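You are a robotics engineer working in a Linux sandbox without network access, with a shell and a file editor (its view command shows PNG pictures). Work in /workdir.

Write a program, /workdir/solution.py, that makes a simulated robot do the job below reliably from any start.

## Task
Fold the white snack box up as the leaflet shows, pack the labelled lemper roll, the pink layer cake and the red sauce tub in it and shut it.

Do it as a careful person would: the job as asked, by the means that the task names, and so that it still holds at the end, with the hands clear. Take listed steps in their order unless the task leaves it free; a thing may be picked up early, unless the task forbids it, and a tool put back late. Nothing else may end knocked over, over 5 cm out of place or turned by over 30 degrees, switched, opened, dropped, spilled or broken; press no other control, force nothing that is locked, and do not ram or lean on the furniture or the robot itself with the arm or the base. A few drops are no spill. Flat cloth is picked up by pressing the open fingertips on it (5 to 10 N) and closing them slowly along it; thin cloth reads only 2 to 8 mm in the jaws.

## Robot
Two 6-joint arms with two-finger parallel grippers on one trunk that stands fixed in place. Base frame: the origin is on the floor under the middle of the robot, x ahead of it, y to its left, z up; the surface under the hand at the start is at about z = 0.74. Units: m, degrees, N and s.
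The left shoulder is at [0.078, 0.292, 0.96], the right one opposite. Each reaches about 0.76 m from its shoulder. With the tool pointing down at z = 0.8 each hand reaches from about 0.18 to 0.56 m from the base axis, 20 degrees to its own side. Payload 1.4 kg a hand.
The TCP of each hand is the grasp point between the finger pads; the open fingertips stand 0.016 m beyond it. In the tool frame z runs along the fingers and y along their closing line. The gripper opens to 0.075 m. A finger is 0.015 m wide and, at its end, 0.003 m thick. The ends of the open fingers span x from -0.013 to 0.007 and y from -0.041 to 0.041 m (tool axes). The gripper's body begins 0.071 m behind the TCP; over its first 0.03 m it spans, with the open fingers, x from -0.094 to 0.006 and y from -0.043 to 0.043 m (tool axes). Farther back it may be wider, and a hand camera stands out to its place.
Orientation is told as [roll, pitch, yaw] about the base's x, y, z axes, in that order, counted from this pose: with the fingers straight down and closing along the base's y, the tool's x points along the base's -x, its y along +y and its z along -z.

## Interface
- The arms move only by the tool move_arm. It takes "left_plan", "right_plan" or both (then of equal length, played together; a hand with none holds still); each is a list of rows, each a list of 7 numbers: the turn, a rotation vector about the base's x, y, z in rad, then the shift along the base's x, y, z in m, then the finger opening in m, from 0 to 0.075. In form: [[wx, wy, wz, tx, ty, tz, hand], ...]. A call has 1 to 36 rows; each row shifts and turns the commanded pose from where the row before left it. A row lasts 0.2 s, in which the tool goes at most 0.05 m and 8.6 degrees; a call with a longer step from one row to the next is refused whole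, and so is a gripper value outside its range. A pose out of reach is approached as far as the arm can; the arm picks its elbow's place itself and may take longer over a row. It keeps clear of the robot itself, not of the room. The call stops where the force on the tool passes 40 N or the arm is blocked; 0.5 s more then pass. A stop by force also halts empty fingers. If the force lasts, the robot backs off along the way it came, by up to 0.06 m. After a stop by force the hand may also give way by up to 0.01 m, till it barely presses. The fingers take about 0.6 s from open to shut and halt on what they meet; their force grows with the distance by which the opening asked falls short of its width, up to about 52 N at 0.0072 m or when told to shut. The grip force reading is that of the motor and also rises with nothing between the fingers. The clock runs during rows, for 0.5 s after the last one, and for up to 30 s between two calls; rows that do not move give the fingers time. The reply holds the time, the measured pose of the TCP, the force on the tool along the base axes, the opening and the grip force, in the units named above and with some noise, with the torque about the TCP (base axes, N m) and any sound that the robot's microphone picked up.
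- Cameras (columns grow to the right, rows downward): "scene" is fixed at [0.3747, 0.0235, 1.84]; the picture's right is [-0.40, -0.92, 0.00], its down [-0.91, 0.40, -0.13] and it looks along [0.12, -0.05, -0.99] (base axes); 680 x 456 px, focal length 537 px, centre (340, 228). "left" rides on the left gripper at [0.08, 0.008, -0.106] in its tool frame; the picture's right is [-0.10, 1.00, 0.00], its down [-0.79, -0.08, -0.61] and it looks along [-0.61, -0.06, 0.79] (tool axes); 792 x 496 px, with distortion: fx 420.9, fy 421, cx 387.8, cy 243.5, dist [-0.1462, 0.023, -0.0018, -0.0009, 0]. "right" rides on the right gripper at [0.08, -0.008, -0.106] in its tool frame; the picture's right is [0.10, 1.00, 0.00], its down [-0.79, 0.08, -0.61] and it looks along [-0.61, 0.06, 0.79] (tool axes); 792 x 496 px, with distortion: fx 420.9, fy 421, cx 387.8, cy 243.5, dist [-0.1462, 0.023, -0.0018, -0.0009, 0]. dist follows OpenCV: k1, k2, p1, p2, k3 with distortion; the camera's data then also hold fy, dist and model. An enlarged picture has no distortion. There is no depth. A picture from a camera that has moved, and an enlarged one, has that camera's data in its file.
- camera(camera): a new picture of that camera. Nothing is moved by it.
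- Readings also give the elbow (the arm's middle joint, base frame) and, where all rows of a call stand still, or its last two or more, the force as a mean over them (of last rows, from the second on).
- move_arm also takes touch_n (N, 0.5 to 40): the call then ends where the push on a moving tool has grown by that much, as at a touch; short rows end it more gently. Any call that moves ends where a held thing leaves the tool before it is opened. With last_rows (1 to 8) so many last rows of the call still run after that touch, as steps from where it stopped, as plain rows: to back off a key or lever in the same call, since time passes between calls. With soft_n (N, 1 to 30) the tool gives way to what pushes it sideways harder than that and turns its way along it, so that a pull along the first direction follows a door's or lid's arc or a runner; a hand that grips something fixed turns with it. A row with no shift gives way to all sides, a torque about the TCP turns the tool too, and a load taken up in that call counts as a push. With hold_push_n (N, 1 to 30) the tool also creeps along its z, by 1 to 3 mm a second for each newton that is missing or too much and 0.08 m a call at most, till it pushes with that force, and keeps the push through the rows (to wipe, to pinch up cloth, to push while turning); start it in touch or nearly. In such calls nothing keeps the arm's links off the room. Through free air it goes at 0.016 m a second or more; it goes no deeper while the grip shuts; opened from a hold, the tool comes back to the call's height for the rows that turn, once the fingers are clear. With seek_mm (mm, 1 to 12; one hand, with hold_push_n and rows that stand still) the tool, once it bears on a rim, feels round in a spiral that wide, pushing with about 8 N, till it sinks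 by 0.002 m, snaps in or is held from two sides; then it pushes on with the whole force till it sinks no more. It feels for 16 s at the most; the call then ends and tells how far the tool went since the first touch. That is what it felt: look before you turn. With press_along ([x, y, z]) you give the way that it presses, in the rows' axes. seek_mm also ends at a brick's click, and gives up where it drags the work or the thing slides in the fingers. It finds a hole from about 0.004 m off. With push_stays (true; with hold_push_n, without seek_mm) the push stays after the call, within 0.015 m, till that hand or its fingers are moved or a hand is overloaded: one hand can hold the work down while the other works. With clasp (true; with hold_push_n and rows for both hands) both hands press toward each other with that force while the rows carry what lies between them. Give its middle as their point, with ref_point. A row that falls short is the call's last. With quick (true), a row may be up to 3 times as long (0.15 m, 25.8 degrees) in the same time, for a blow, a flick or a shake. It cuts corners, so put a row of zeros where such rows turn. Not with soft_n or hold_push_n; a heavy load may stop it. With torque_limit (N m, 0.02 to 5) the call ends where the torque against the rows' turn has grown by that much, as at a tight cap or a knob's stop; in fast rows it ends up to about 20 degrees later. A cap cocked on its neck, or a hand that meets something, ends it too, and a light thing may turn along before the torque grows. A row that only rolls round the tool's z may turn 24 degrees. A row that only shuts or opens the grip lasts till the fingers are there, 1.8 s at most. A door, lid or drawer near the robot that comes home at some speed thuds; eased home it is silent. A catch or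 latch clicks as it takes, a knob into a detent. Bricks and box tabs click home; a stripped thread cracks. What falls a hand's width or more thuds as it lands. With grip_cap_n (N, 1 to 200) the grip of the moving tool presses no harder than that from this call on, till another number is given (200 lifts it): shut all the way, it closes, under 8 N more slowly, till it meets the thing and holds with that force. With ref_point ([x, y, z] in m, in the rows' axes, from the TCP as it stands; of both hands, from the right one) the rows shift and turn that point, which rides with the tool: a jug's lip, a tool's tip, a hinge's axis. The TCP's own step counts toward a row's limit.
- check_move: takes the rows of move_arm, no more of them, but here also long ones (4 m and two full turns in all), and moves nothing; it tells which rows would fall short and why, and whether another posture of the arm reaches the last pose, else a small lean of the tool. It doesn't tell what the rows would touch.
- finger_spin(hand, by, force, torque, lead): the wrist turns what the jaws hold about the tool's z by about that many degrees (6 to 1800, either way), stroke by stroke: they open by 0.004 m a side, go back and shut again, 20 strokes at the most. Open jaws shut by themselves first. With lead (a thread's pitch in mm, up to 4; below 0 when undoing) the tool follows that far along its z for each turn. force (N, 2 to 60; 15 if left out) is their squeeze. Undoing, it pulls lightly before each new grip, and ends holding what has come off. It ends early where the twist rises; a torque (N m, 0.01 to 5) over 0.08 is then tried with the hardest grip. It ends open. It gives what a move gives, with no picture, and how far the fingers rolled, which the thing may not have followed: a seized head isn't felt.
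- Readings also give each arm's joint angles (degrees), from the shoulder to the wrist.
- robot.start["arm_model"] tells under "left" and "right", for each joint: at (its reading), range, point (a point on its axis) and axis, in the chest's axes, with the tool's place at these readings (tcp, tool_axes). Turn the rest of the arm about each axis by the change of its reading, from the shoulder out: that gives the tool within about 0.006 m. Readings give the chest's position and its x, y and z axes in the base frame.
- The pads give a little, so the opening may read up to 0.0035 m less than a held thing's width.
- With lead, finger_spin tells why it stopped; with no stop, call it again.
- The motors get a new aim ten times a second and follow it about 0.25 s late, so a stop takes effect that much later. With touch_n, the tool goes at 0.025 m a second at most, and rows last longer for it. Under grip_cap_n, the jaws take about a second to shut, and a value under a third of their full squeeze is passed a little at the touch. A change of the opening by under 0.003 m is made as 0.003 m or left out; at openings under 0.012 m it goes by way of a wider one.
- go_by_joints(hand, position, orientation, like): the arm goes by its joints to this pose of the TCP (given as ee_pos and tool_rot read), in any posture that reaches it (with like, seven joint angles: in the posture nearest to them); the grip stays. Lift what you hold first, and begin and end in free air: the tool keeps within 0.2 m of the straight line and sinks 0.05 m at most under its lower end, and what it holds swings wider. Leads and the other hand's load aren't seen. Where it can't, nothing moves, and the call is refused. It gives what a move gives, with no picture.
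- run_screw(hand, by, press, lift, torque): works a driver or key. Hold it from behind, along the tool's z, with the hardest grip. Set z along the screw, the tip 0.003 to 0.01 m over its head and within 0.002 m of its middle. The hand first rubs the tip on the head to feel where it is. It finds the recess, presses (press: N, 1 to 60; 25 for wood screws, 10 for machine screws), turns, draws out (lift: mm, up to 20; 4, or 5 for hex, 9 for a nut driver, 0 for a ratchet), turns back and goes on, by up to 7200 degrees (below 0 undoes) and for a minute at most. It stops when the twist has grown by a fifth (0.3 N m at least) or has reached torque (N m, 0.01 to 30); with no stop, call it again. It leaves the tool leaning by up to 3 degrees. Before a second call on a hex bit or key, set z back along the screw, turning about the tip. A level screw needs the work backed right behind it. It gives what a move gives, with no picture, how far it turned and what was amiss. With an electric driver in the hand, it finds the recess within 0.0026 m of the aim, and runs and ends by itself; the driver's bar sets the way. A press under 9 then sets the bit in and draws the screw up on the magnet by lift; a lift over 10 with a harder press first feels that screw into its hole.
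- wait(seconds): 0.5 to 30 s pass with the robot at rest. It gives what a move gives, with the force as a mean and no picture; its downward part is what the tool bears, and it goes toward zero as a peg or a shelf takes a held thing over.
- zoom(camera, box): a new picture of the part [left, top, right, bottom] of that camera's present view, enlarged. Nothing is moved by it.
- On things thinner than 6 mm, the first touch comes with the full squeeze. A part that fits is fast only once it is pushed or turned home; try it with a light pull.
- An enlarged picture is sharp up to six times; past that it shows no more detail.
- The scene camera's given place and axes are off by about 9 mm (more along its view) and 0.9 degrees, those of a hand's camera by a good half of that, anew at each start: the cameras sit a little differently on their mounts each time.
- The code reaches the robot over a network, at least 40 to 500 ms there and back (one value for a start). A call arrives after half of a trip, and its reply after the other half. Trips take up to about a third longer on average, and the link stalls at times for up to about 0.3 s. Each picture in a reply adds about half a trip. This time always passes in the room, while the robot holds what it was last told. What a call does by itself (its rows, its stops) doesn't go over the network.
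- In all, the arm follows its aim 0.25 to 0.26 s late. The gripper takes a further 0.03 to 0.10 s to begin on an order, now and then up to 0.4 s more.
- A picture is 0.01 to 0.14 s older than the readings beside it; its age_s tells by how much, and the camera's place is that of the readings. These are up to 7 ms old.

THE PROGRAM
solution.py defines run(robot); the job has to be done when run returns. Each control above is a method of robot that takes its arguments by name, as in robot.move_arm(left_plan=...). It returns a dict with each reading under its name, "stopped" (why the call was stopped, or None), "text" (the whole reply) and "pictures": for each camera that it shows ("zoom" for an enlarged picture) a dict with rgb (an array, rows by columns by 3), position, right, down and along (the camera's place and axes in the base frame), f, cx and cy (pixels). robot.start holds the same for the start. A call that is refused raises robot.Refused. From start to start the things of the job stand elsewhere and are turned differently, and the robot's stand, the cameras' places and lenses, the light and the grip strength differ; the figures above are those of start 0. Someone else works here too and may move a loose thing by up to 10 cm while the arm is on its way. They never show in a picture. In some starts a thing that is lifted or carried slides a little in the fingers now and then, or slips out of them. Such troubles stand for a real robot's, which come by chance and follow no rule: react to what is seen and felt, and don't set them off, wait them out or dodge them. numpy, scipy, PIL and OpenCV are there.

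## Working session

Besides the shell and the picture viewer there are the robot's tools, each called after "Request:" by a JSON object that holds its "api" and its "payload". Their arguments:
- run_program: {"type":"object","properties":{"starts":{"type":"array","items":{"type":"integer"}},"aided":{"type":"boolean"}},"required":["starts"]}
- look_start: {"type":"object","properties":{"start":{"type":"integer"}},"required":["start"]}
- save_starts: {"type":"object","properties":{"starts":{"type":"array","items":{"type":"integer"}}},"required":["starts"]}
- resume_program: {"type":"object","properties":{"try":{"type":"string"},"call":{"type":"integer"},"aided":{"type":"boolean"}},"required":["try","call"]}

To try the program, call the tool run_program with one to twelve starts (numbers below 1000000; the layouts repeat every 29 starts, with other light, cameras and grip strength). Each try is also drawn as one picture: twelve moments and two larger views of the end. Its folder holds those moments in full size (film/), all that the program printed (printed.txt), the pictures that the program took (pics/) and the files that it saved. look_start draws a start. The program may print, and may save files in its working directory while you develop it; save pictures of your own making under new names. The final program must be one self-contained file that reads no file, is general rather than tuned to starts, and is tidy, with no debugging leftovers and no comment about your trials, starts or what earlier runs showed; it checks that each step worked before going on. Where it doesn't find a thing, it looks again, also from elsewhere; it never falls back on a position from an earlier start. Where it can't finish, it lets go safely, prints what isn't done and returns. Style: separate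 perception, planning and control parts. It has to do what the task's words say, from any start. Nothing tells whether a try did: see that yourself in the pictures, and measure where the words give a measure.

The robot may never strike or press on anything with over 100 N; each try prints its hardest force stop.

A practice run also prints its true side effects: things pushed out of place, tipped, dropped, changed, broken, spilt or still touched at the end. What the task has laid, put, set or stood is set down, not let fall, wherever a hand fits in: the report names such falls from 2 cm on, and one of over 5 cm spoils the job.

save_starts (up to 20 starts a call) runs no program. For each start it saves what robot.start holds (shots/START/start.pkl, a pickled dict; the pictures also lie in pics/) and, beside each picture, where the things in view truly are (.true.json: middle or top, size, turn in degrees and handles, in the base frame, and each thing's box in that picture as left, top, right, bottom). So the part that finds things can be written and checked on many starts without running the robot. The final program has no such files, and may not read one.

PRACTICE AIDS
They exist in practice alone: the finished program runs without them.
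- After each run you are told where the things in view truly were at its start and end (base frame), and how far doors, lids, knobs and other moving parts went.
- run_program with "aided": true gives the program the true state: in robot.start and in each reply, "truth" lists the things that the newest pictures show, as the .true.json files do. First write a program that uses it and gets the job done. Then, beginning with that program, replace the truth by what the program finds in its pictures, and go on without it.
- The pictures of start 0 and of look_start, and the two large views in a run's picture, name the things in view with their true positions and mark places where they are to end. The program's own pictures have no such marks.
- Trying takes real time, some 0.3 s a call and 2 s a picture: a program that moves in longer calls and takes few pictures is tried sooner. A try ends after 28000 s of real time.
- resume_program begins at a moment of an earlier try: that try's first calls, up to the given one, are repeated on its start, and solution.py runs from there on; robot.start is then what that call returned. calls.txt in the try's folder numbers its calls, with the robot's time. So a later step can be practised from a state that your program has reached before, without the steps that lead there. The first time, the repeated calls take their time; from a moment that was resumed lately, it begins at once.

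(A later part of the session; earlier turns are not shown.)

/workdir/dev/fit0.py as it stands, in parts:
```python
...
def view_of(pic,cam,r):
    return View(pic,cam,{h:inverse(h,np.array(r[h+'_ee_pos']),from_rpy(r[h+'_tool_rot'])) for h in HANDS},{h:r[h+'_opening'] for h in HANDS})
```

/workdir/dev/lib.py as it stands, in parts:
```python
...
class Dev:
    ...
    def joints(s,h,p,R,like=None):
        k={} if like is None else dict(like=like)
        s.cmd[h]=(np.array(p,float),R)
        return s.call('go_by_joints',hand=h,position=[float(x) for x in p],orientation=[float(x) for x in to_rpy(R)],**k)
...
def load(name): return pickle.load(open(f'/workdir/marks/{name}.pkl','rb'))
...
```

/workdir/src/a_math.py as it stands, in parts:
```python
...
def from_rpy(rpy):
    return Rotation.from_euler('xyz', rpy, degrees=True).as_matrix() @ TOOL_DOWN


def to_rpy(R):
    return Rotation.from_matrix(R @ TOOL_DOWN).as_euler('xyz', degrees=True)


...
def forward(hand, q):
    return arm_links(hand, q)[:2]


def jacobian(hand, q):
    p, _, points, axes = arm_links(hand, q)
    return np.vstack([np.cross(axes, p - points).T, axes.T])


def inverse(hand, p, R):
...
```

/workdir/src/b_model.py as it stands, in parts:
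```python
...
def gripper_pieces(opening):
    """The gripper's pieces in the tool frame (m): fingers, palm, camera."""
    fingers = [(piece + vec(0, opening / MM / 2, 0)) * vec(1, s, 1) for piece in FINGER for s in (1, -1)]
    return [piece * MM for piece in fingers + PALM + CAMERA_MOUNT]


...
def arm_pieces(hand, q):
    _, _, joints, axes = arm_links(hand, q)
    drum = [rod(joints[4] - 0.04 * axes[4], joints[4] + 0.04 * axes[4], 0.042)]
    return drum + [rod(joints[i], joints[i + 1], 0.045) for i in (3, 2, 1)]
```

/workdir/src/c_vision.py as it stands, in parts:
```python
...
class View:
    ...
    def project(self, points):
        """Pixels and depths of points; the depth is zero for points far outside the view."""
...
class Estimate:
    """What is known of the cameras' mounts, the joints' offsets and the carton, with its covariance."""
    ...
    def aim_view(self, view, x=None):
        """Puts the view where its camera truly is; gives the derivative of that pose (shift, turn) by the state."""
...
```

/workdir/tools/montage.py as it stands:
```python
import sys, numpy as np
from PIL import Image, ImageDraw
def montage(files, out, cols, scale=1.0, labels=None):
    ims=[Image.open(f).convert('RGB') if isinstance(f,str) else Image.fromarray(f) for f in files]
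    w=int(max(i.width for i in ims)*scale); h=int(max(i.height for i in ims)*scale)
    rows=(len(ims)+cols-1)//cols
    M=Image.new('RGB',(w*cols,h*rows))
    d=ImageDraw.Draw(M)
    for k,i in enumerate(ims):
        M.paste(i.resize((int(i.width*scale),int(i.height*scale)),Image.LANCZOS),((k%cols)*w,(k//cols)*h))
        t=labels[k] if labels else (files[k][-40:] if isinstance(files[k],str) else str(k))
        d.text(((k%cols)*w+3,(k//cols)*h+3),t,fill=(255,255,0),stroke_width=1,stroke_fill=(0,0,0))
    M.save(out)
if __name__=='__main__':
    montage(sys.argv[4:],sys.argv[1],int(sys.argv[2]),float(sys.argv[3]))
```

```bash
cd /workdir; cat dev/lib.py; cat dev/L.py dev/fit0.py; cat tools/t_start.py; cat solution.py; ls runs | tail -30; ls view | tail -50
```

```text
import numpy as np, pickle, time
from kin import *
H=('left','right')
def unit(v): v=np.asarray(v,float); return v/np.linalg.norm(v)
def frame(z,x=None,y=None):
    z=unit(z)
    if x is not None:
        x=np.asarray(x,float); x=unit(x-z*(x@z)); y=np.cross(z,x)
    else:
        y=np.asarray(y,float); y=unit(y-z*(y@z)); x=np.cross(y,z)
    return np.column_stack([x,y,z])
class Dev:
    def __init__(s,robot,state=None):
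        s.r=robot; s.last=robot.start; s.log=[]
        s.cmd={h:(np.array(robot.start[h+'_ee_pos']),from_rpy(robot.start[h+'_tool_rot'])) for h in H} if state is None else state['cmd']
        s.grip={h:0.075 for h in H} if state is None else state['grip']
        s.n=0 if state is None else state['n']
    def call(s,name,**k):
        r=getattr(s.r,name)(**k); s.n+=1
        if 'left_ee_pos' in r:
            s.last=r
            for l in r['text'].split('\n'):
                if not l.startswith(('left_','right_','chest','time','left joints','right joints')): print('  NOTE',s.n,l)
        s.log.append((name,k,{a:b for a,b in r.items() if a!='pictures'},{c:{a:b for a,b in p.items() if a!='rgb'} for c,p in r['pictures'].items()},dict(s.cmd)))
        return r
    def save(s): pickle.dump(s.log,open('log.pkl','wb'))
    def mark(s,name): pickle.dump(dict(cmd=s.cmd,grip=s.grip,n=s.n),open(f'/workdir/marks/{name}.pkl','wb')); print('MARK',name,s.n)
    def pose(s,h): return np.array(s.last[h+'_ee_pos']),from_rpy(s.last[h+'_tool_rot'])
    def rows(s,h,way,step=0.04,turn=8.0):
        p,R=s.cmd[h]; g=s.grip[h]; out=[]
        for w in way:
            p1=p if w[0] is None else np.asarray(w[0],float); R1=R if len(w)<2 or w[1] is None else w[1]; g1=g if len(w)<3 or w[2] is None else w[2]
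            d=p1-p; o=logr(R1@R.T)
            n=int(max(1,np.ceil(np.linalg.norm(d)/step),np.ceil(np.degrees(np.linalg.norm(o))/turn)))
            for i in range(n): out.append([*(o/n),*(d/n),g+(g1-g)*(i+1)/n])
            p,R,g=p1,R1,g1
        s.cmd[h]=(p,R); s.grip[h]=g
        return out
    def move(s,left=None,right=None,step=0.04,turn=8.0,**k):
        P={h:s.rows(h,w,step,turn) for h,w in (('left',left),('right',right)) if w}
        n=max(len(v) for v in P.values())
        for h in P: P[h]+= [[0]*6+[s.grip[h]]]*(n-len(P[h]))
        for i in range(0,n,36):
            r=s.call('move_arm',**{h+'_plan':[[float(x) for x in row] for row in v[i:i+36]] for h,v in P.items()},**k)
            if r['stopped']: print('STOPPED',s.n,r['stopped']); break
        return r
    def joints(s,h,p,R,like=None):
        k={} if like is None else dict(like=like)
        s.cmd[h]=(np.array(p,float),R)
        return s.call('go_by_joints',hand=h,position=[float(x) for x in p],orientation=[float(x) for x in to_rpy(R)],**k)
    def cam(s,c): return s.call('camera',camera=c)['pictures'][c]
    def zoom_at(s,p,half,scene):
        d=np.asarray(p)-scene['position']; z=d@scene['along']
        u=scene['cx']+scene['f']*(d@scene['right'])/z; v=scene['cy']+scene['f']*(d@scene['down'])/z; w=scene['f']*half/z; hh=w*456/680
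        u=np.clip(u,w,680-w); v=np.clip(v,hh,456-hh)
        return s.call('zoom',camera='scene',box=[int(u-w),int(v-hh),int(u+w),int(v+hh)])['pictures']['zoom']
    def show(s,h,tag=''):
        p,R=s.pose(h); L=s.last
        print(tag,'#%d'%s.n,h[0],'p',p.round(4),'err',((p-s.cmd[h][0])*1e3).round(1),'F',L[h+'_contact_force'])

def box_of(r):
    for t in r['truth']:
        if t['name']=='white snack box': return np.array(t['centre']),np.radians(t['yaw']),t['tilt']
def angles(r):
    return {t['name'][16:]:t['now'] for t in r['truth'] if 'now' in t}
TIP=np.array([0,0,0.016])
def best(h,p,cands): return max(cands,key=lambda R:margin(h,p-R@TIP,R))

def load(name): return pickle.load(open(f'/workdir/marks/{name}.pkl','rb'))
KQ=np.array([80,80,80,10,10,10.])
def imp(h,tip,R,F=(0,0,0),off=TIP):
    """command that holds the tool point `off` at tip while it pushes with F"""
    p=np.asarray(tip)-R@off; q=ik(h,p,R); F=np.asarray(F,float)
    return fk(h,q+jac(h,q).T@np.r_[F,np.cross(R@off,F)]/KQ)
def tip_of(d,h,off=TIP): p,R=d.pose(h); return p+R@off
def spring_force(d,h,off=TIP):
    p,R=d.pose(h); q=ik(h,p,R); qc=ik(h,*d.cmd[h]); Jm=jac(h,q); Jt=Jm[:3]-np.cross(R@off,Jm[3:].T).T
    w=1/np.array([1,1,1,.25,.25,.25])
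    return np.linalg.lstsq((Jt*w).T,KQ*(qc-q)*w,rcond=None)[0]
"""offline: everything in src plus helpers"""
import glob,json,pickle,sys,time
from PIL import Image
for _f in sorted(glob.glob('/workdir/src/*.py'))+['/workdir/dev/fit0.py']: exec(compile(open(_f).read(),_f,'exec'))
sys.path.insert(0,'/workdir/tools')
from montage import montage
np.set_printoptions(precision=3,suppress=True,linewidth=200)
def load_pic(f):
    p=json.load(open(f.replace('.png','.json'))); p['rgb']=np.array(Image.open(f).convert('RGB')); return p
def draw_fit(view, f, hidden=None, scale=1):
    im = cv2.resize(view.rgb, None, fx=scale, fy=scale, interpolation=cv2.INTER_CUBIC).copy()
    if hidden is not None:
        cs,_=cv2.findContours(hidden.astype(np.uint8),cv2.RETR_LIST,cv2.CHAIN_APPROX_NONE)
        cv2.drawContours(im,[c*scale for c in cs],-1,(0,160,255),1)
    if f is not None:
        for p, g in zip(f.pixels, f.found):
            cv2.circle(im, tuple((((p + 0.5) * scale - 0.5) * 16).round().astype(int)), 20, (0, 220, 0) if g > 0.4 else (255, 0, 0), -1, cv2.LINE_AA, 4)
    return im
def view_of(pic,cam,r):
    return View(pic,cam,{h:inverse(h,np.array(r[h+'_ee_pos']),from_rpy(r[h+'_tool_rot'])) for h in HANDS},{h:r[h+'_opening'] for h in HANDS})
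import sys; sys.path.insert(0,'/workdir/dev')
from L import *
ims=[]
for s in range(29):
    st=pickle.load(open(f'/workdir/shots/{s}/start.pkl','rb')); E=Estimate()
    t=[a for a in json.load(open(f'/workdir/shots/{s}/pics/000_scene.true.json'))['things'] if a['name']=='white snack box'][0]
    m=[E.learn_mount(view_of(st['pictures'][h],h,st)) for h in HANDS]
    v=view_of(st['pictures']['scene'],'scene',st); hid=E.robot_cover(v); t0=time.time(); c,yaw,sc=find_blank(v,hid); t0=time.time()-t0
    E.expect_place(c,yaw,0.05,10); F=E.fit_carton(v,hid,E.x,((8,(4,3,2)),(4,(1.3,1,1)))); E.accept(F); out=''
    for h in HANDS:
        vh=view_of(st['pictures'][h],h,st); hh=E.robot_cover(vh); Fh=E.fit_carton(vh,hh,E.x,WIDE_SEARCH)
        if Fh:
            out+=' %s %.2f %3d'%(h[0],Fh.score,Fh.weight.sum())
            if Fh.score>0.6: E.accept(Fh)
    C=E.carton()
    print(s,np.round(m,2),'coarse %.2f'%sc,((c-t['centre'][:2])*1e3).round(0),wrap(yaw-t['yaw']),'fit %.2f'%F.score,out,((C.centre-t['centre'])[:2]*1e3).round(1),round(wrap(C.yaw-t['yaw']),1),'%.1fs'%t0)
    if s in (4,20): ims+=[draw_fit(v,F,hid),draw_fit(vh,Fh,hh)]
montage(ims,'/workdir/view/a.png',2,1.0)
import sys; sys.path.insert(0,'/workdir/dev')
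from lib import *
np.set_printoptions(precision=4,suppress=True,linewidth=200)
def run(robot):
    d=Dev(robot); up=np.array([0,0,1.]); rng=np.random.default_rng(1)
    c,a,_=box_of(robot.start)
    for h in H: d.joints(h,[0.3,0.3*SIDE[h],0.95],R_DOWN)
    d.cam('scene')
    for h in H:
        n=0
        while n<14:
            p=c+[rng.uniform(-0.12,0.1),rng.uniform(-0.12,0.12)+0.05*SIDE[h],0]; p[2]=0.74+rng.uniform(0.07,0.16)
            R=rv([rng.uniform(-.6,.6),rng.uniform(-.6,.2),0])@rz(rng.uniform(-2,2))@R_DOWN
            if margin(h,p,R)<12 or (p+R@[0.09,0,-0.12])[2]<0.82 or (p+R@[-0.094,0,-0.07])[2]<0.8: continue
            q0=ik(h,*d.cmd[h]); q1=ik(h,p,R); way=[fk(h,q0+(q1-q0)*t) for t in np.linspace(0,1,7)[1:]]
            if min(w[0][2] for w in way)<0.805 or min(w[0][0] for w in way)<0.25: continue
            n+=1
            d.move(**{h:way}); d.cam(h)
            if n%2:
                p=p+rng.normal(0,0.008,3); d.move(**{h:[(p,R)]},step=0.005); d.cam(h)
        d.joints(h,[0.3,0.3*SIDE[h],0.95],R_DOWN)
    d.save()
003_start26
004_start4
005_start4
006_start23
007_start23
008_start23
009_start23
010_start23
011_start23
012_start23
013_start20
014_start20
015_start20
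016_start20
017_start20
018_start20
019_start28
020_start28
021_start28
022_start28
023_start22
024_start20
024_start23
024_start28
a.png
b.png
calib.pkl
rect.png
```

View /workdir/start0/pics/000_scene.png

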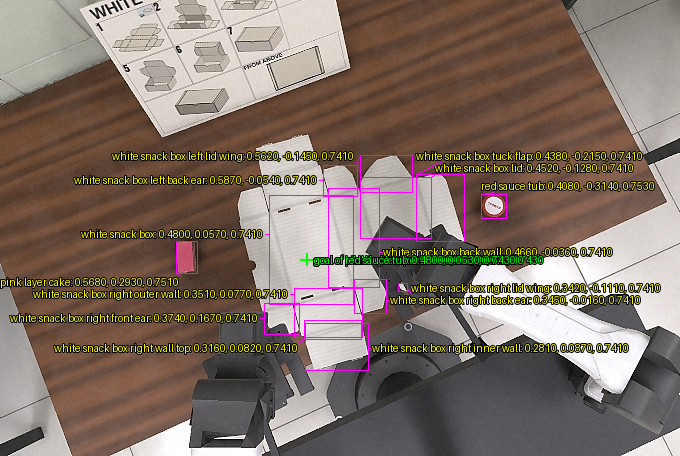

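```bash
cd /workdir; ls runs/022_start28 runs/021_start28 runs/020_start28 marks; cat runs/021_start28/printed.txt | head -80; ls runs/021_start28/*.py 2>/dev/null
```

```text
marks:
a.pkl
b.pkl
c.pkl
d.pkl
e.pkl
f.pkl
g.pkl

runs/020_start28:
calls.txt
film
film.png
log.pkl
pics
printed.txt
solution.py

runs/021_start28:
calls.txt
film
film.png
log.pkl
pics
printed.txt
solution.py

runs/022_start28:
calls.txt
film
film.png
log.pkl
pics
printed.txt
solution.py
65 [ 26.5 -79.2  29. ] [0.6 8.4 4.5] [5.3, -0.0, -0.0] 0
  NOTE 66 left hand out of reach, approached as far as the arm can: row 3 (row 3: the arm would meet the other arm; short by 0.004 m and 1.0 degrees)
66 [ 29.3 -77.6  32.2] [0.  9.6 3.4] [5.3, -0.0, -0.0] 0
67 [ 29.1 -77.3  32.5] [0.2 9.6 3.3] [5.3, -0.0, -0.0] 0
68 [ 28.6 -78.9  32.4] [0.3 8.1 2.9] [5.3, -0.0, -0.0] 0
69 [ 27.4 -79.8  32.5] [0.5 7.1 2.4] [5.3, -0.0, -0.0] 0
70 [ 24.7 -81.5  31.2] [0.8 6.3 2.5] [5.3, -0.0, -0.0] 0
71 [ 23.3 -86.4  24.7] [1.  5.5 3.8] [5.3, -0.0, -0.0] 0
72 [ 19.7 -96.4  15.7] [1.1 5.5 4. ] [5.3, -0.0, -0.0] 0
73 [  16.7 -108.9    7.1] [1.2 5.1 3.3] [3.7, -0.0, -0.0] 0
74 [  14.5 -117.6    2.8] [0.8 3.9 1.2] [-0.0, 0.0, -0.0] 0
75 [  12.5 -122.8    2.3] [ 0.5  2.5 -0.8] [-0.0, 0.0, 0.0] 0
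76 [   9.9 -130.3    1.7] [ 0.5  2.  -0.8] [2.5, 0.0, 0.0] 0
77 [   5.3 -153.6   -0.4] [0.8 0.  0.8] [4.8, 0.0, 0.0] 0
78 [   5.2 -153.9   -0.4] [0.8 0.1 0.7] [4.9, 0.0, 0.0] 0
79 [   5.1 -154.4   -0.3] [0.8 0.2 0.7] [4.9, 0.0, 0.0] 0
80 [   5.3 -154.7   -0.6] [0.8 0.2 0.8] [4.9, 0.0, 0.0] 0
MARK d 80
runs/021_start28/solution.py
```

```bash
cd /workdir; python3 -c "
import json
t=json.load(open('shots/28/pics/000_scene.true.json'))
print(t.keys())
for a in t['things']: print(a)
"; python3 -c "
import pickle
s=pickle.load(open('/workdir/shots/28/start.pkl','rb')); print(s.keys()); print(s['text'][:1500])"
```

```text
dict_keys(['time_s', 'things'])
{'name': 'white snack box', 'centre': [0.458, -0.008, 0.741], 'size': [0.196, 0.123, 0.003], 'yaw': 179.0, 'tilt': 0, 'foot_top_z': [0.74, 0.743], 'box': [252, 179, 337, 284]}
{'name': 'labelled lemper roll', 'centre': [0.538, 0.311, 0.757], 'size': [0.038, 0.06, 0.034], 'yaw': -80.0, 'tilt': 0, 'foot_top_z': [0.74, 0.774], 'box': [152, 138, 176, 170]}
{'name': 'white snack box inside', 'top': [0.458, -0.012, 0.743], 'size': [0.152, 0.096], 'yaw': 179.0}
{'name': 'pink layer cake', 'centre': [0.326, 0.187, 0.751], 'size': [0.032, 0.06, 0.022], 'yaw': 53.0, 'tilt': 0, 'foot_top_z': [0.74, 0.762], 'box': [174, 249, 203, 279]}
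{'name': 'red sauce tub', 'centre': [0.518, -0.384, 0.753], 'size': [0.047, 0.047, 0.026], 'yaw': -85.0, 'tilt': 0, 'foot_top_z': [0.74, 0.766], 'box': [467, 240, 491, 263]}
{'name': 'white snack box right lid wing', 'centre': [0.343, -0.192, 0.741], 'handles': [[0.319, -0.204, 0.741]], 'moves': 'turns', 'axis': [0.02, 1.0, 0.0], 'pivot': [0.367, -0.19, 0.741], 'now': 0.0, 'shut_open': [90.0, 0.0], 'box': [341, 289, 368, 326]}
{'name': 'white snack box right back ear', 'centre': [0.334, -0.097, 0.741], 'handles': [[0.312, -0.093, 0.741]], 'moves': 'turns', 'axis': [0.02, 1.0, 0.0], 'pivot': [0.361, -0.1, 0.741], 'now': 0.0, 'shut_open': [90.0, 0.0], 'box': [302, 283, 338, 316]}
{'name': 'white snack box lid', 'centre': [0.454, -0.194, 0.741], 'moves': 'turns', 'axis': [-1.0, 0.02, 0.0], 'pivot': [0.456, -0.134, 0.741], 'now': -0.0, 'shut_open': [90.0, 0.0], 'box': [341, 219, 419, 290]}
{'name': 'white snack box back wall', 'centre': [0.456, -0.102, 0.741], 'moves': 'turns', 'axis': [-1.0, 0.02, 0.0], 'pivot': [0.457, -0.069, 0.741], 'now': -0.0, 'shut_open': [90.0, 0.0], 'box': [309, 197, 352, 292]}
{'name': 'white snack box tuck flap', 'centre': [0.452, -0.283, 0.741], 'handles': [[0.452, -0.304, 0.741]], 'moves': 'turns', 'axis': [-1.0, 0.02, 0.0], 'pivot': [0.453, -0.254, 0.741], 'now': -0.0, 'shut_open': [90.0, 0.0], 'box': [415, 228, 443, 310]}
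{'name': 'white snack box right front ear', 'centre': [0.338, 0.088, 0.741], 'handles': [[0.316, 0.084, 0.741]], 'moves': 'turns', 'axis': [0.02, 1.0, 0.0], 'pivot': [0.366, 0.089, 0.741], 'now': -0.0, 'shut_open': [90.0, 0.0], 'box': [219, 256, 251, 290]}
{'name': 'white snack box right outer wall', 'centre': [0.327, -0.005, 0.741], 'moves': 'turns', 'axis': [0.02, 1.0, 0.0], 'pivot': [0.36, -0.005, 0.741], 'now': 0.0, 'shut_open': [90.0, 0.0], 'box': [240, 266, 308, 315]}
{'name': 'white snack box right wall top', 'centre': [0.292, -0.004, 0.741], 'moves': 'turns', 'axis': [0.02, 1.0, 0.0], 'pivot': [0.295, -0.004, 0.741], 'now': 0.0, 'shut_open': [90.0, 0.0], 'box': [241, 297, 297, 317]}
{'name': 'white snack box right inner wall', 'centre': [0.256, -0.003, 0.741], 'handles': [[0.232, -0.002, 0.741]], 'moves': 'turns', 'axis': [0.02, 1.0, 0.0], 'pivot': [0.288, -0.004, 0.741], 'now': 0.0, 'shut_open': [90.0, 0.0], 'box': [232, 300, 296, 347]}
{'name': 'white snack box left lid wing', 'centre': [0.565, -0.197, 0.741], 'handles': [[0.589, -0.21, 0.741]], 'moves': 'turns', 'axis': [-0.02, -1.0, 0.0], 'pivot': [0.541, -0.194, 0.741], 'now': 0.0, 'shut_open': [90.0, 0.0], 'box': [392, 193, 416, 225]}
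{'name': 'white snack box front wall', 'centre': [0.461, 0.086, 0.741], 'moves': 'turns', 'axis': [1.0, -0.02, 0.0], 'pivot': [0.46, 0.054, 0.741], 'now': 0.0, 'shut_open': [90.0, 0.0], 'box': [223, 172, 282, 265]}
dict_keys(['stopped', 'text', 'time_s', 'left_ee_pos', 'left_tool_rot', 'left_contact_force', 'left_moment', 'left_opening', 'left_grip_force', 'left_joint angles', 'left_elbow', 'right_ee_pos', 'right_tool_rot', 'right_contact_force', 'right_moment', 'right_opening', 'right_grip_force', 'right_joint angles', 'right_elbow', 'chest position', 'chest axes', 'pictures', 'arm_model'])
time_s: 0.0
left_ee_pos: [0.2944, 0.1595, 0.9944]
left_tool_rot: [0.1, -0.2, -0.1]
left_contact_force: [-0.6, 0.0, -0.7]
left_moment: [0.02, 0.02, -0.01]
left_opening: 0.075
left_grip_force: 0.0
left_joint angles: [26.9, 8.6, 0.0, 92.0, 79.3, 90.2, 26.8]
left_elbow: [0.1129, 0.2731, 1.2211]
right_ee_pos: [0.3521, -0.1775, 0.9518]
right_tool_rot: [0.2, 0.3, -0.1]
right_contact_force: [-0.8, -0.1, 1.0]
right_moment: [-0.02, -0.01, -0.02]
right_opening: 0.075
right_grip_force: 0.1
right_joint angles: [19.9, 19.3, 0.0, 88.4, 72.5, 89.7, 20.0]
right_elbow: [0.1609, -0.2639, 1.2089]
chest position: [-0.0002, -0.0, 0.9601]
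chest axes: [[1.0, -0.0004, 0.0], [0.0004, 1.0, 0.0], [0.0, 0.0, 1.0]]
```

```bash
cd /workdir; cat runs/020_start28/solution.py; cat runs/020_start28/printed.txt | head -70; cat runs/019_start28/solution.py; cat runs/019_start28/printed.txt | head -50
```

```text
import sys; sys.path.insert(0,'/workdir/dev')
from lib import *
import json
np.set_printoptions(precision=4,suppress=True,linewidth=200)
def run(robot):
    d=Dev(robot,load('b')); up=np.array([0,0,1.]); h='left'; o='right'
    sc={k:np.array(v) for k,v in json.load(open('/workdir/shots/28/pics/000_scene.json')).items()}
    c=np.array([0.458,-0.008,0.74]); B=rz(np.radians(179))
    W=lambda x,y,z: c+B@[x,y,z]
    n=B[:,1]
    RH=best(o,W(0,0.03,0),[frame(B@[0,-0.5,-0.87],y=s*B[:,0]) for s in (1,-1)])
    x0=B[:,0]
    def ori(L): lam=np.radians(L); return frame(n*np.sin(lam)-up*np.cos(lam),x=x0)
    off=np.array([0,0.0375*(-1 if ori(15)[2,1]>0 else 1),0.016])
    def ang(): A=angles(d.last); return [A.get(k) for k in ('front wall','right front ear','left front ear')]
    def show(r): print(d.n,((tip_of(d,h,off)-c)@B*1e3).round(1),(spring_force(d,h,off)@B).round(1),ang(),box_of(r) and box_of(r)[2])
    d.call('wait',seconds=0.5)
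    ph=tip_of(d,o)
    d.move(**{o:[imp(o,ph,RH,-28*up-n*7)]},step=0.01)
    for i in range(24):
        th=np.radians(ang()[0])
        a=n*np.cos(th)-up*np.sin(th); m=n*np.sin(th)+up*np.cos(th)
        t=tip_of(d,h,off)
        show(d.move(**{h:[imp(h,t+m*0.006,ori(15),a*min(12+2*i,16)+m*min(5.5+0.4*i,8),off)]},step=0.005))
        if (i>3 and ang()[0]<3) or ang()[0]>85: break
    d.zoom_at(W(0,-0.1,0.05),0.25,sc)
    d.cam(h)
    d.mark('c')
    d.save()
  NOTE 38 left hand out of reach, approached as far as the arm can: row 3 (row 3: the arm would meet the other arm; short by 0.005 m and 1.0 degrees)
38 [  31.5 -116.3   20.4] [ 0.1 12.7  3.5] [15.8, -0.0, -0.0] 0
  NOTE 39 left hand out of reach, approached as far as the arm can: row 1 (row 1: the arm would meet the other arm; short by 0.005 m and 1.0 degrees)
39 [  31.7 -116.5   19.9] [ 0.2 14.8  4.4] [15.9, -0.0, -0.0] 0
  NOTE 40 left hand out of reach, approached as far as the arm can: row 1 (row 1: the arm would meet the other arm; short by 0.003 m and 1.0 degrees)
40 [  31.7 -116.4   20. ] [ 0.2 16.8  3.9] [15.9, -0.0, -0.0] 0
41 [  32.  -116.1   20.9] [ 0.2 16.9  4.1] [17.1, -0.0, -0.0] 0
42 [  31.9 -116.1   21.1] [ 0.2 17.1  4.3] [17.2, -0.0, -0.0] 0
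43 [  31.9 -116.    21.2] [ 0.2 17.2  4.7] [17.2, -0.0, -0.0] 0
44 [  31.9 -116.    21.2] [ 0.2 17.3  5.1] [17.2, -0.0, -0.0] 0
45 [  31.9 -116.    21.2] [ 0.2 17.4  5.2] [17.3, -0.0, -0.0] 0
46 [  31.8 -116.    21.3] [ 0.2 17.4  5.1] [17.3, -0.0, -0.0] 0
47 [  31.8 -116.    21.3] [ 0.2 17.4  5.2] [17.3, -0.0, -0.0] 0
48 [  31.8 -115.9   21.4] [ 0.2 17.4  5.1] [17.4, -0.0, -0.0] 0
49 [  31.8 -115.9   21.4] [ 0.2 17.4  5.2] [17.4, -0.0, -0.0] 0
50 [  31.6 -115.8   21.5] [ 0.2 17.4  5.1] [17.5, -0.0, -0.0] 0
51 [  31.6 -115.8   21.5] [ 0.2 17.4  5.1] [17.5, -0.0, -0.0] 0
52 [  31.6 -115.7   21.5] [ 0.2 17.4  5.1] [17.5, -0.0, -0.0] 0
53 [  31.6 -115.7   21.6] [ 0.2 17.4  5.1] [17.6, -0.0, -0.0] 0
54 [  31.6 -115.7   21.6] [ 0.2 17.4  5.1] [17.6, -0.0, -0.0] 0
55 [  31.6 -115.7   21.8] [ 0.2 17.4  5. ] [17.9, -0.0, -0.0] 0
56 [  31.6 -115.6   22. ] [ 0.2 17.4  4.9] [18.0, -0.0, -0.0] 0
57 [  31.6 -115.6   22. ] [ 0.2 17.4  5. ] [18.0, -0.0, -0.0] 0
58 [  31.7 -115.5   22.2] [ 0.2 17.4  4.9] [18.1, -0.0, -0.0] 0
59 [  31.7 -115.5   22.2] [ 0.2 17.4  4.9] [18.1, -0.0, -0.0] 0
60 [  31.7 -115.5   22.3] [ 0.2 17.4  4.9] [18.2, -0.0, -0.0] 0
61 [  31.7 -115.5   22.3] [ 0.2 17.4  4.9] [18.2, -0.0, -0.0] 0
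MARK c 63
import sys; sys.path.insert(0,'/workdir/dev')
from lib import *
np.set_printoptions(precision=4,suppress=True,linewidth=200)
def run(robot):
    d=Dev(robot); up=np.array([0,0,1.]); h='left'; o='right'
    sc=robot.start['pictures']['scene']
    c,a,_=box_of(robot.start); B=rz(a); c[2]=0.74
    W=lambda x,y,z: c+B@[x,y,z]
    n=B[:,1]
    RH=best(o,W(0,0.03,0),[frame(B@[0,-0.5,-0.87],y=s*B[:,0]) for s in (1,-1)]); ph=W(0.02,0.03,0.003)
    t0=W(0.03,-0.134,0)
    def ori(L): lam=np.radians(L); return frame(n*np.sin(lam)-up*np.cos(lam),x=x0)
    x0=B[:,0]
    m=[]
    for s in (1,-1): x0=s*B[:,0]; m.append(margin(h,t0,ori(15)))
    x0=B[:,0]*(1 if m[0]>m[1] else -1); print(m,margin(o,ph,RH))
    off=np.array([0,0.0375*(-1 if ori(15)[2,1]>0 else 1),0.016])
    def ang(): A=angles(d.last); return [A.get(k) for k in ('front wall','right front ear','left front ear')]
    def show(r): print(d.n,((tip_of(d,h,off)-c)@B*1e3).round(1),(spring_force(d,h,off)@B).round(1),ang(),box_of(r)[0][:2] if box_of(r) else None)
    d.move(**{o:[(*imp(o,ph+0.05*up,RH),0.075)],h:[imp(h,t0+0.1*up,ori(15),off=off),imp(h,t0+0.03*up,ori(15),off=off)]})
    d.move(**{o:[imp(o,ph,RH),imp(o,ph,RH,[0,0,-20])]},step=0.01); print(tip_of(d,o),ph,spring_force(d,o))
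    ph=tip_of(d,o)
    d.cam('scene'); d.cam(h)
    show(d.move(**{h:[imp(h,t0,ori(15),[0,0,-4],off)]},step=0.005))
    t0=tip_of(d,h,off)
    show(d.move(**{h:[imp(h,t0+n*0.008,ori(15),n*4-3*up,off)]},step=0.005))
    t0=tip_of(d,h,off)
    for N in (7,10):
        show(d.move(**{h:[imp(h,t0,ori(15),n*N-3*up,off)],o:[imp(o,ph,RH,-20*up-n*N*0.5)]},step=0.005))
    d.cam(h)
    d.mark('a')
    for i in range(24):
        th=np.radians(ang()[0])
        a=n*np.cos(th)-up*np.sin(th); m=n*np.sin(th)+up*np.cos(th)
        t=tip_of(d,h,off)
        show(d.move(**{h:[imp(h,t+m*0.006,ori(15),a*10+m*min(1+ang()[0]*0.18,5),off)]},step=0.005))
        if (i>3 and ang()[0]<3) or ang()[0]>85: break
    d.zoom_at(W(0,-0.1,0.05),0.25,sc)
    d.cam(h)
    d.mark('b')
    d.save()
[np.float64(52.52984925020629), np.float64(-40.678635009664774)] 62.733756051489195
[ 0.4367 -0.0418  0.7434] [ 0.4375 -0.0376  0.743 ] [  0.1702   0.8427 -21.0601]
5 [  31.7 -135.3    0.1] [-0.1  0.3 -4.1] [-0.0, 0.0, -0.0] [ 0.458 -0.008]
6 [  32.5 -123.1    1.2] [-0.1  3.3 -3.2] [-0.0, 0.0, -0.0] [ 0.458 -0.008]
7 [  32.5 -121.5    1.2] [-0.1  6.7 -2.9] [-0.0, 0.0, -0.0] [ 0.458 -0.008]
8 [  32.8 -120.4    1.2] [-0.1  9.5 -2.9] [0.0, 0.0, -0.0] [ 0.458 -0.008]
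MARK a 9
10 [  32.3 -119.9    4.8] [0.1 9.6 2.1] [2.4, 0.0, -0.0] [ 0.458 -0.008]
11 [  32.3 -120.1    7.1] [0.1 9.7 2.6] [4.7, 0.0, -0.0] [ 0.458 -0.008]
12 [  32.5 -119.7    8.3] [0.1 9.7 3. ] [5.6, 0.0, -0.0] [ 0.458 -0.008]
13 [  32.5 -119.5    9.2] [0.1 9.7 3.1] [6.4, 0.0, -0.0] [ 0.458 -0.008]
14 [  32.5 -119.4   10. ] [0.1 9.8 3.1] [7.1, 0.0, -0.0] [ 0.458 -0.008]
15 [  32.5 -119.2   11.3] [0.1 9.8 2.9] [8.2, 0.0, -0.0] [ 0.458 -0.008]
16 [  32.4 -119.1   11.6] [0.1 9.9 3.3] [8.5, 0.0, -0.0] [ 0.458 -0.008]
17 [  32.4 -119.    11.7] [0.1 9.9 3.4] [8.6, 0.0, -0.0] [ 0.458 -0.008]
18 [  32.4 -119.    11.7] [0.1 9.9 3.4] [8.7, 0.0, -0.0] [ 0.458 -0.008]
19 [  32.3 -119.    11.8] [0.1 9.9 3.4] [8.7, 0.0, -0.0] [ 0.458 -0.008]
20 [  32.2 -118.7   12.8] [0.1 9.9 3. ] [9.7, 0.0, -0.0] [ 0.458 -0.008]
21 [  32.4 -118.7   14.1] [ 0.  10.1  2.8] [10.8, 0.0, -0.0] [ 0.458 -0.008]
22 [  32.2 -118.4   15.2] [ 0.  10.2  2.9] [11.5, 0.0, -0.0] [ 0.458 -0.008]
23 [  31.7 -118.1   16.3] [ 0.1 10.1  2.9] [12.4, 0.0, -0.0] [ 0.458 -0.008]
24 [  31.9 -118.2   15.9] [ 0.1 10.2  3.5] [12.4, 0.0, -0.0] [ 0.458 -0.008]
25 [  31.9 -118.1   15.8] [ 0.1 10.2  3.3] [12.4, 0.0, -0.0] [ 0.458 -0.008]
26 [  31.9 -118.1   15.9] [ 0.1 10.2  3.3] [12.5, 0.0, -0.0] [ 0.458 -0.008]
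27 [  31.9 -118.1   15.9] [ 0.1 10.2  3.3] [12.5, 0.0, -0.0] [ 0.458 -0.008]
28 [  31.8 -118.    16. ] [ 0.1 10.2  3.3] [12.5, -0.0, -0.0] [ 0.458 -0.008]
29 [  31.8 -118.    16. ] [ 0.1 10.2  3.3] [12.6, -0.0, -0.0] [ 0.458 -0.008]
30 [  31.8 -118.    16. ] [ 0.1 10.2  3.3] [12.6, -0.0, -0.0] [ 0.458 -0.008]
31 [  31.7 -117.9   16.1] [ 0.1 10.2  3.3] [12.6, -0.0, -0.0] [ 0.458 -0.008]
32 [  31.7 -117.9   16.1] [ 0.1 10.2  3.3] [12.6, -0.0, -0.0] [ 0.458 -0.008]
33 [  31.7 -117.9   16.1] [ 0.1 10.2  3.3] [12.7, -0.0, -0.0] [ 0.458 -0.009]
MARK b 35
```

```bash
cd /workdir; ls runs/00{1,2,3}*/pics | head -40; ls -la pics view
```

```text
runs/003_start26/pics:
000_left.json
000_left.png
000_right.json
000_right.png
000_scene.json
000_scene.png
001_zoom.json
001_zoom.png
002_zoom.json
002_zoom.png
003_zoom.json
003_zoom.png
004_zoom.json
004_zoom.png
005_zoom.json
005_zoom.png
pics:
total 8
drwxr-xr-x  2 agent agent 4096 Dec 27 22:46 .
drwxr-xr-x 11 agent agent 4096 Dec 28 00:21 ..

view:
total 8916
drwxr-xr-x  2 agent agent    4096 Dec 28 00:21 .
drwxr-xr-x 11 agent agent    4096 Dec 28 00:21 ..
-rw-r--r--  1 agent agent 1994306 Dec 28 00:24 a.png
-rw-r--r--  1 agent agent 3285157 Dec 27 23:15 b.png
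-rw-r--r--  1 agent agent   72358 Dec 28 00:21 calib.pkl
-rw-r--r--  1 agent agent 3761433 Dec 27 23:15 rect.pngls: cannot access 'runs/001*/pics': No such file or directory
ls: cannot access 'runs/002*/pics': No such file or directory
```

View /workdir/runs/003_start26/pics/001_zoom.png

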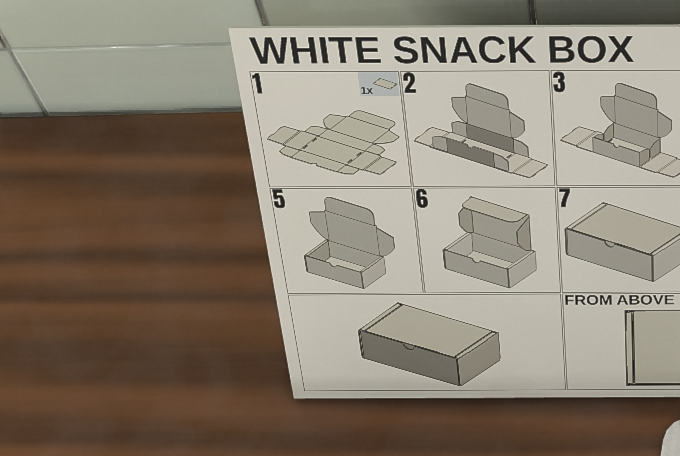

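```bash
cd /workdir; ls runs/020_start28/film runs/020_start28/pics; cat runs/020_start28/calls.txt | tail -5
```

```text
runs/020_start28/film:
00_0s.png
01_7s.png
02_13s.png
03_19s.png
04_24s.png
05_30s.png
06_35s.png
07_41s.png
08_46s.png
09_51s.png
10_56s.png
11_61s.png

runs/020_start28/pics:
042_left.json
042_left.png
073_zoom.json
073_zoom.png
074_left.json
074_left.png
59 58.4 s move_arm
60 59.2 s move_arm
61 60.1 s move_arm
62 60.2 s zoom
63 60.4 s camera
```

View /workdir/runs/020_start28/film/11_61s.png

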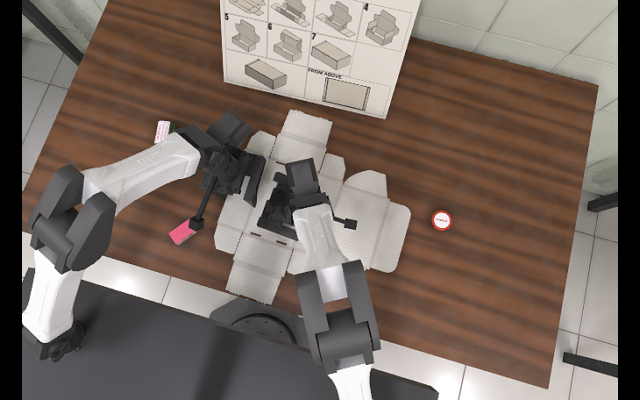

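```bash
cd /workdir; cat > /tmp/w.py <<'E'
import sys; sys.path.insert(0,'/workdir/dev')
from L import *
for run in ('024_start28','024_start23','019_start28'):
  log=pickle.load(open(f'runs/{run}/log.pkl','rb'))
  for h in HANDS:
    A=[];B=[];Q=[];P=[]
    for name,k,r,pics,cmd in log:
        if 'left_ee_pos' not in r: continue
        q=inverse(h,np.array(r[h+'_ee_pos']),from_rpy(r[h+'_tool_rot'])); qc=inverse(h,*cmd[h])
        W=np.r_[r[h+'_contact_force'],r[h+'_moment']]
        tau=-jacobian(h,q).T@W
        A.append(JOINT_STIFFNESS*(qc-q)); B.append(tau)
        P.append((forward(h,q+tau/JOINT_STIFFNESS)[0]-cmd[h][0])*1e3)
        Q.append((forward(h,q)[0]-cmd[h][0])*1e3)
    A=np.array(A);B=np.array(B)
    print(run,h,len(A),'spring',A.std(0),'resid',(A-B).mean(0),(A-B).std(0),'cmd err',np.sqrt((np.array(P)**2).mean(0)),'raw',np.sqrt((np.array(Q)**2).mean(0)))
print(log[3][2]['text'])
E
python3 /tmp/w.py
```

```text
024_start28 left 46 spring [0.166 0.442 0.308 0.036 0.039 0.031] resid [-0.053 -0.118  0.267 -0.005  0.015 -0.018] [0.245 0.637 0.648 0.477 0.097 0.078] cmd err [11.187  8.475  5.91 ] raw [1.103 0.791 1.576]
024_start28 right 46 spring [0.198 0.432 0.367 0.039 0.033 0.028] resid [ 0.033 -0.192 -0.147 -0.133 -0.013 -0.006] [0.332 0.524 0.577 0.541 0.109 0.08 ] cmd err [13.589  7.628  5.041] raw [0.833 0.897 1.433]
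024_start23 left 46 spring [0.243 0.411 0.373 0.053 0.041 0.045] resid [-0.082 -0.304 -0.064 -0.149  0.003  0.021] [0.388 0.615 0.636 0.502 0.129 0.094] cmd err [11.508  9.847  5.664] raw [1.674 1.18  1.524]
024_start23 right 46 spring [0.21  0.449 0.507 0.049 0.044 0.037] resid [ 0.045 -0.183 -0.009 -0.074 -0.021 -0.027] [0.279 0.567 0.604 0.483 0.1   0.073] cmd err [12.41   4.923  5.699] raw [1.001 1.416 1.628]
019_start28 left 30 spring [1.397 1.157 0.823 0.253 0.54  0.188] resid [ 0.215 -0.385 -0.381 -0.102  0.088 -0.002] [0.314 0.495 0.645 0.413 0.113 0.047] cmd err [12.581  5.538  4.595] raw [ 3.981 52.355 25.974]
019_start28 right 30 spring [0.574 1.393 0.982 0.151 0.168 0.018] resid [-0.044  0.108  0.233  0.271 -0.146 -0.013] [0.21  0.26  0.247 0.099 0.093 0.029] cmd err [8.639 3.928 1.75 ] raw [48.766 24.038 53.527]
taken
```

```bash
cd /workdir; cat > /tmp/m.py <<'E'
import sys; sys.path.insert(0,'/workdir/dev')
from L import *
ims=[]
for s in (4,20,7,12):
    st=pickle.load(open(f'/workdir/shots/{s}/start.pkl','rb')); E=Estimate()
    v=view_of(st['pictures']['scene'],'scene',st); E.aim_view(v)
    sc=3; im=cv2.resize(v.rgb,None,fx=sc,fy=sc,interpolation=cv2.INTER_CUBIC); im=(255*(im/255.)**0.55).astype(np.uint8)
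    h='right'; q=v.joints[h]; p,R=forward(h,q)
    for piece in [a@R.T+p for a in gripper_pieces(0.075)][4:]+arm_pieces(h,q):
        px=(v.project(piece)[0]+0.5)*sc
        cv2.polylines(im,[cv2.convexHull(px.astype(np.int32))],True,(0,255,0),1)
    c=((v.project(p+[0,0,0.15])[0])*sc).astype(int); 
    ims.append(im[max(0,c[1]-240):c[1]+240,max(0,c[0]-260):c[0]+340][:480,:600])
    print(s,to_rpy(R),np.degrees(q))
ims=[np.pad(i,((0,480-i.shape[0]),(0,600-i.shape[1]),(0,0))) for i in ims]
montage(ims,'/workdir/view/a.png',2,1.0)
E
python3 /tmp/m.py
```

```text
4 [-0.2 -0.1 -0.1] [ 10.42    5.986 104.67   69.282  90.215  10.52 ]
20 [0.1 0.2 0.1] [30.757 15.644 83.813 80.664 89.812 30.657]
7 [ 0.3  0.1 -0.1] [41.201 11.771 83.905 84.201 89.709 41.302]
12 [ 0.2 -0.1  0.4] [ -9.136   3.751 107.105  69.079  89.786  -9.536]
```

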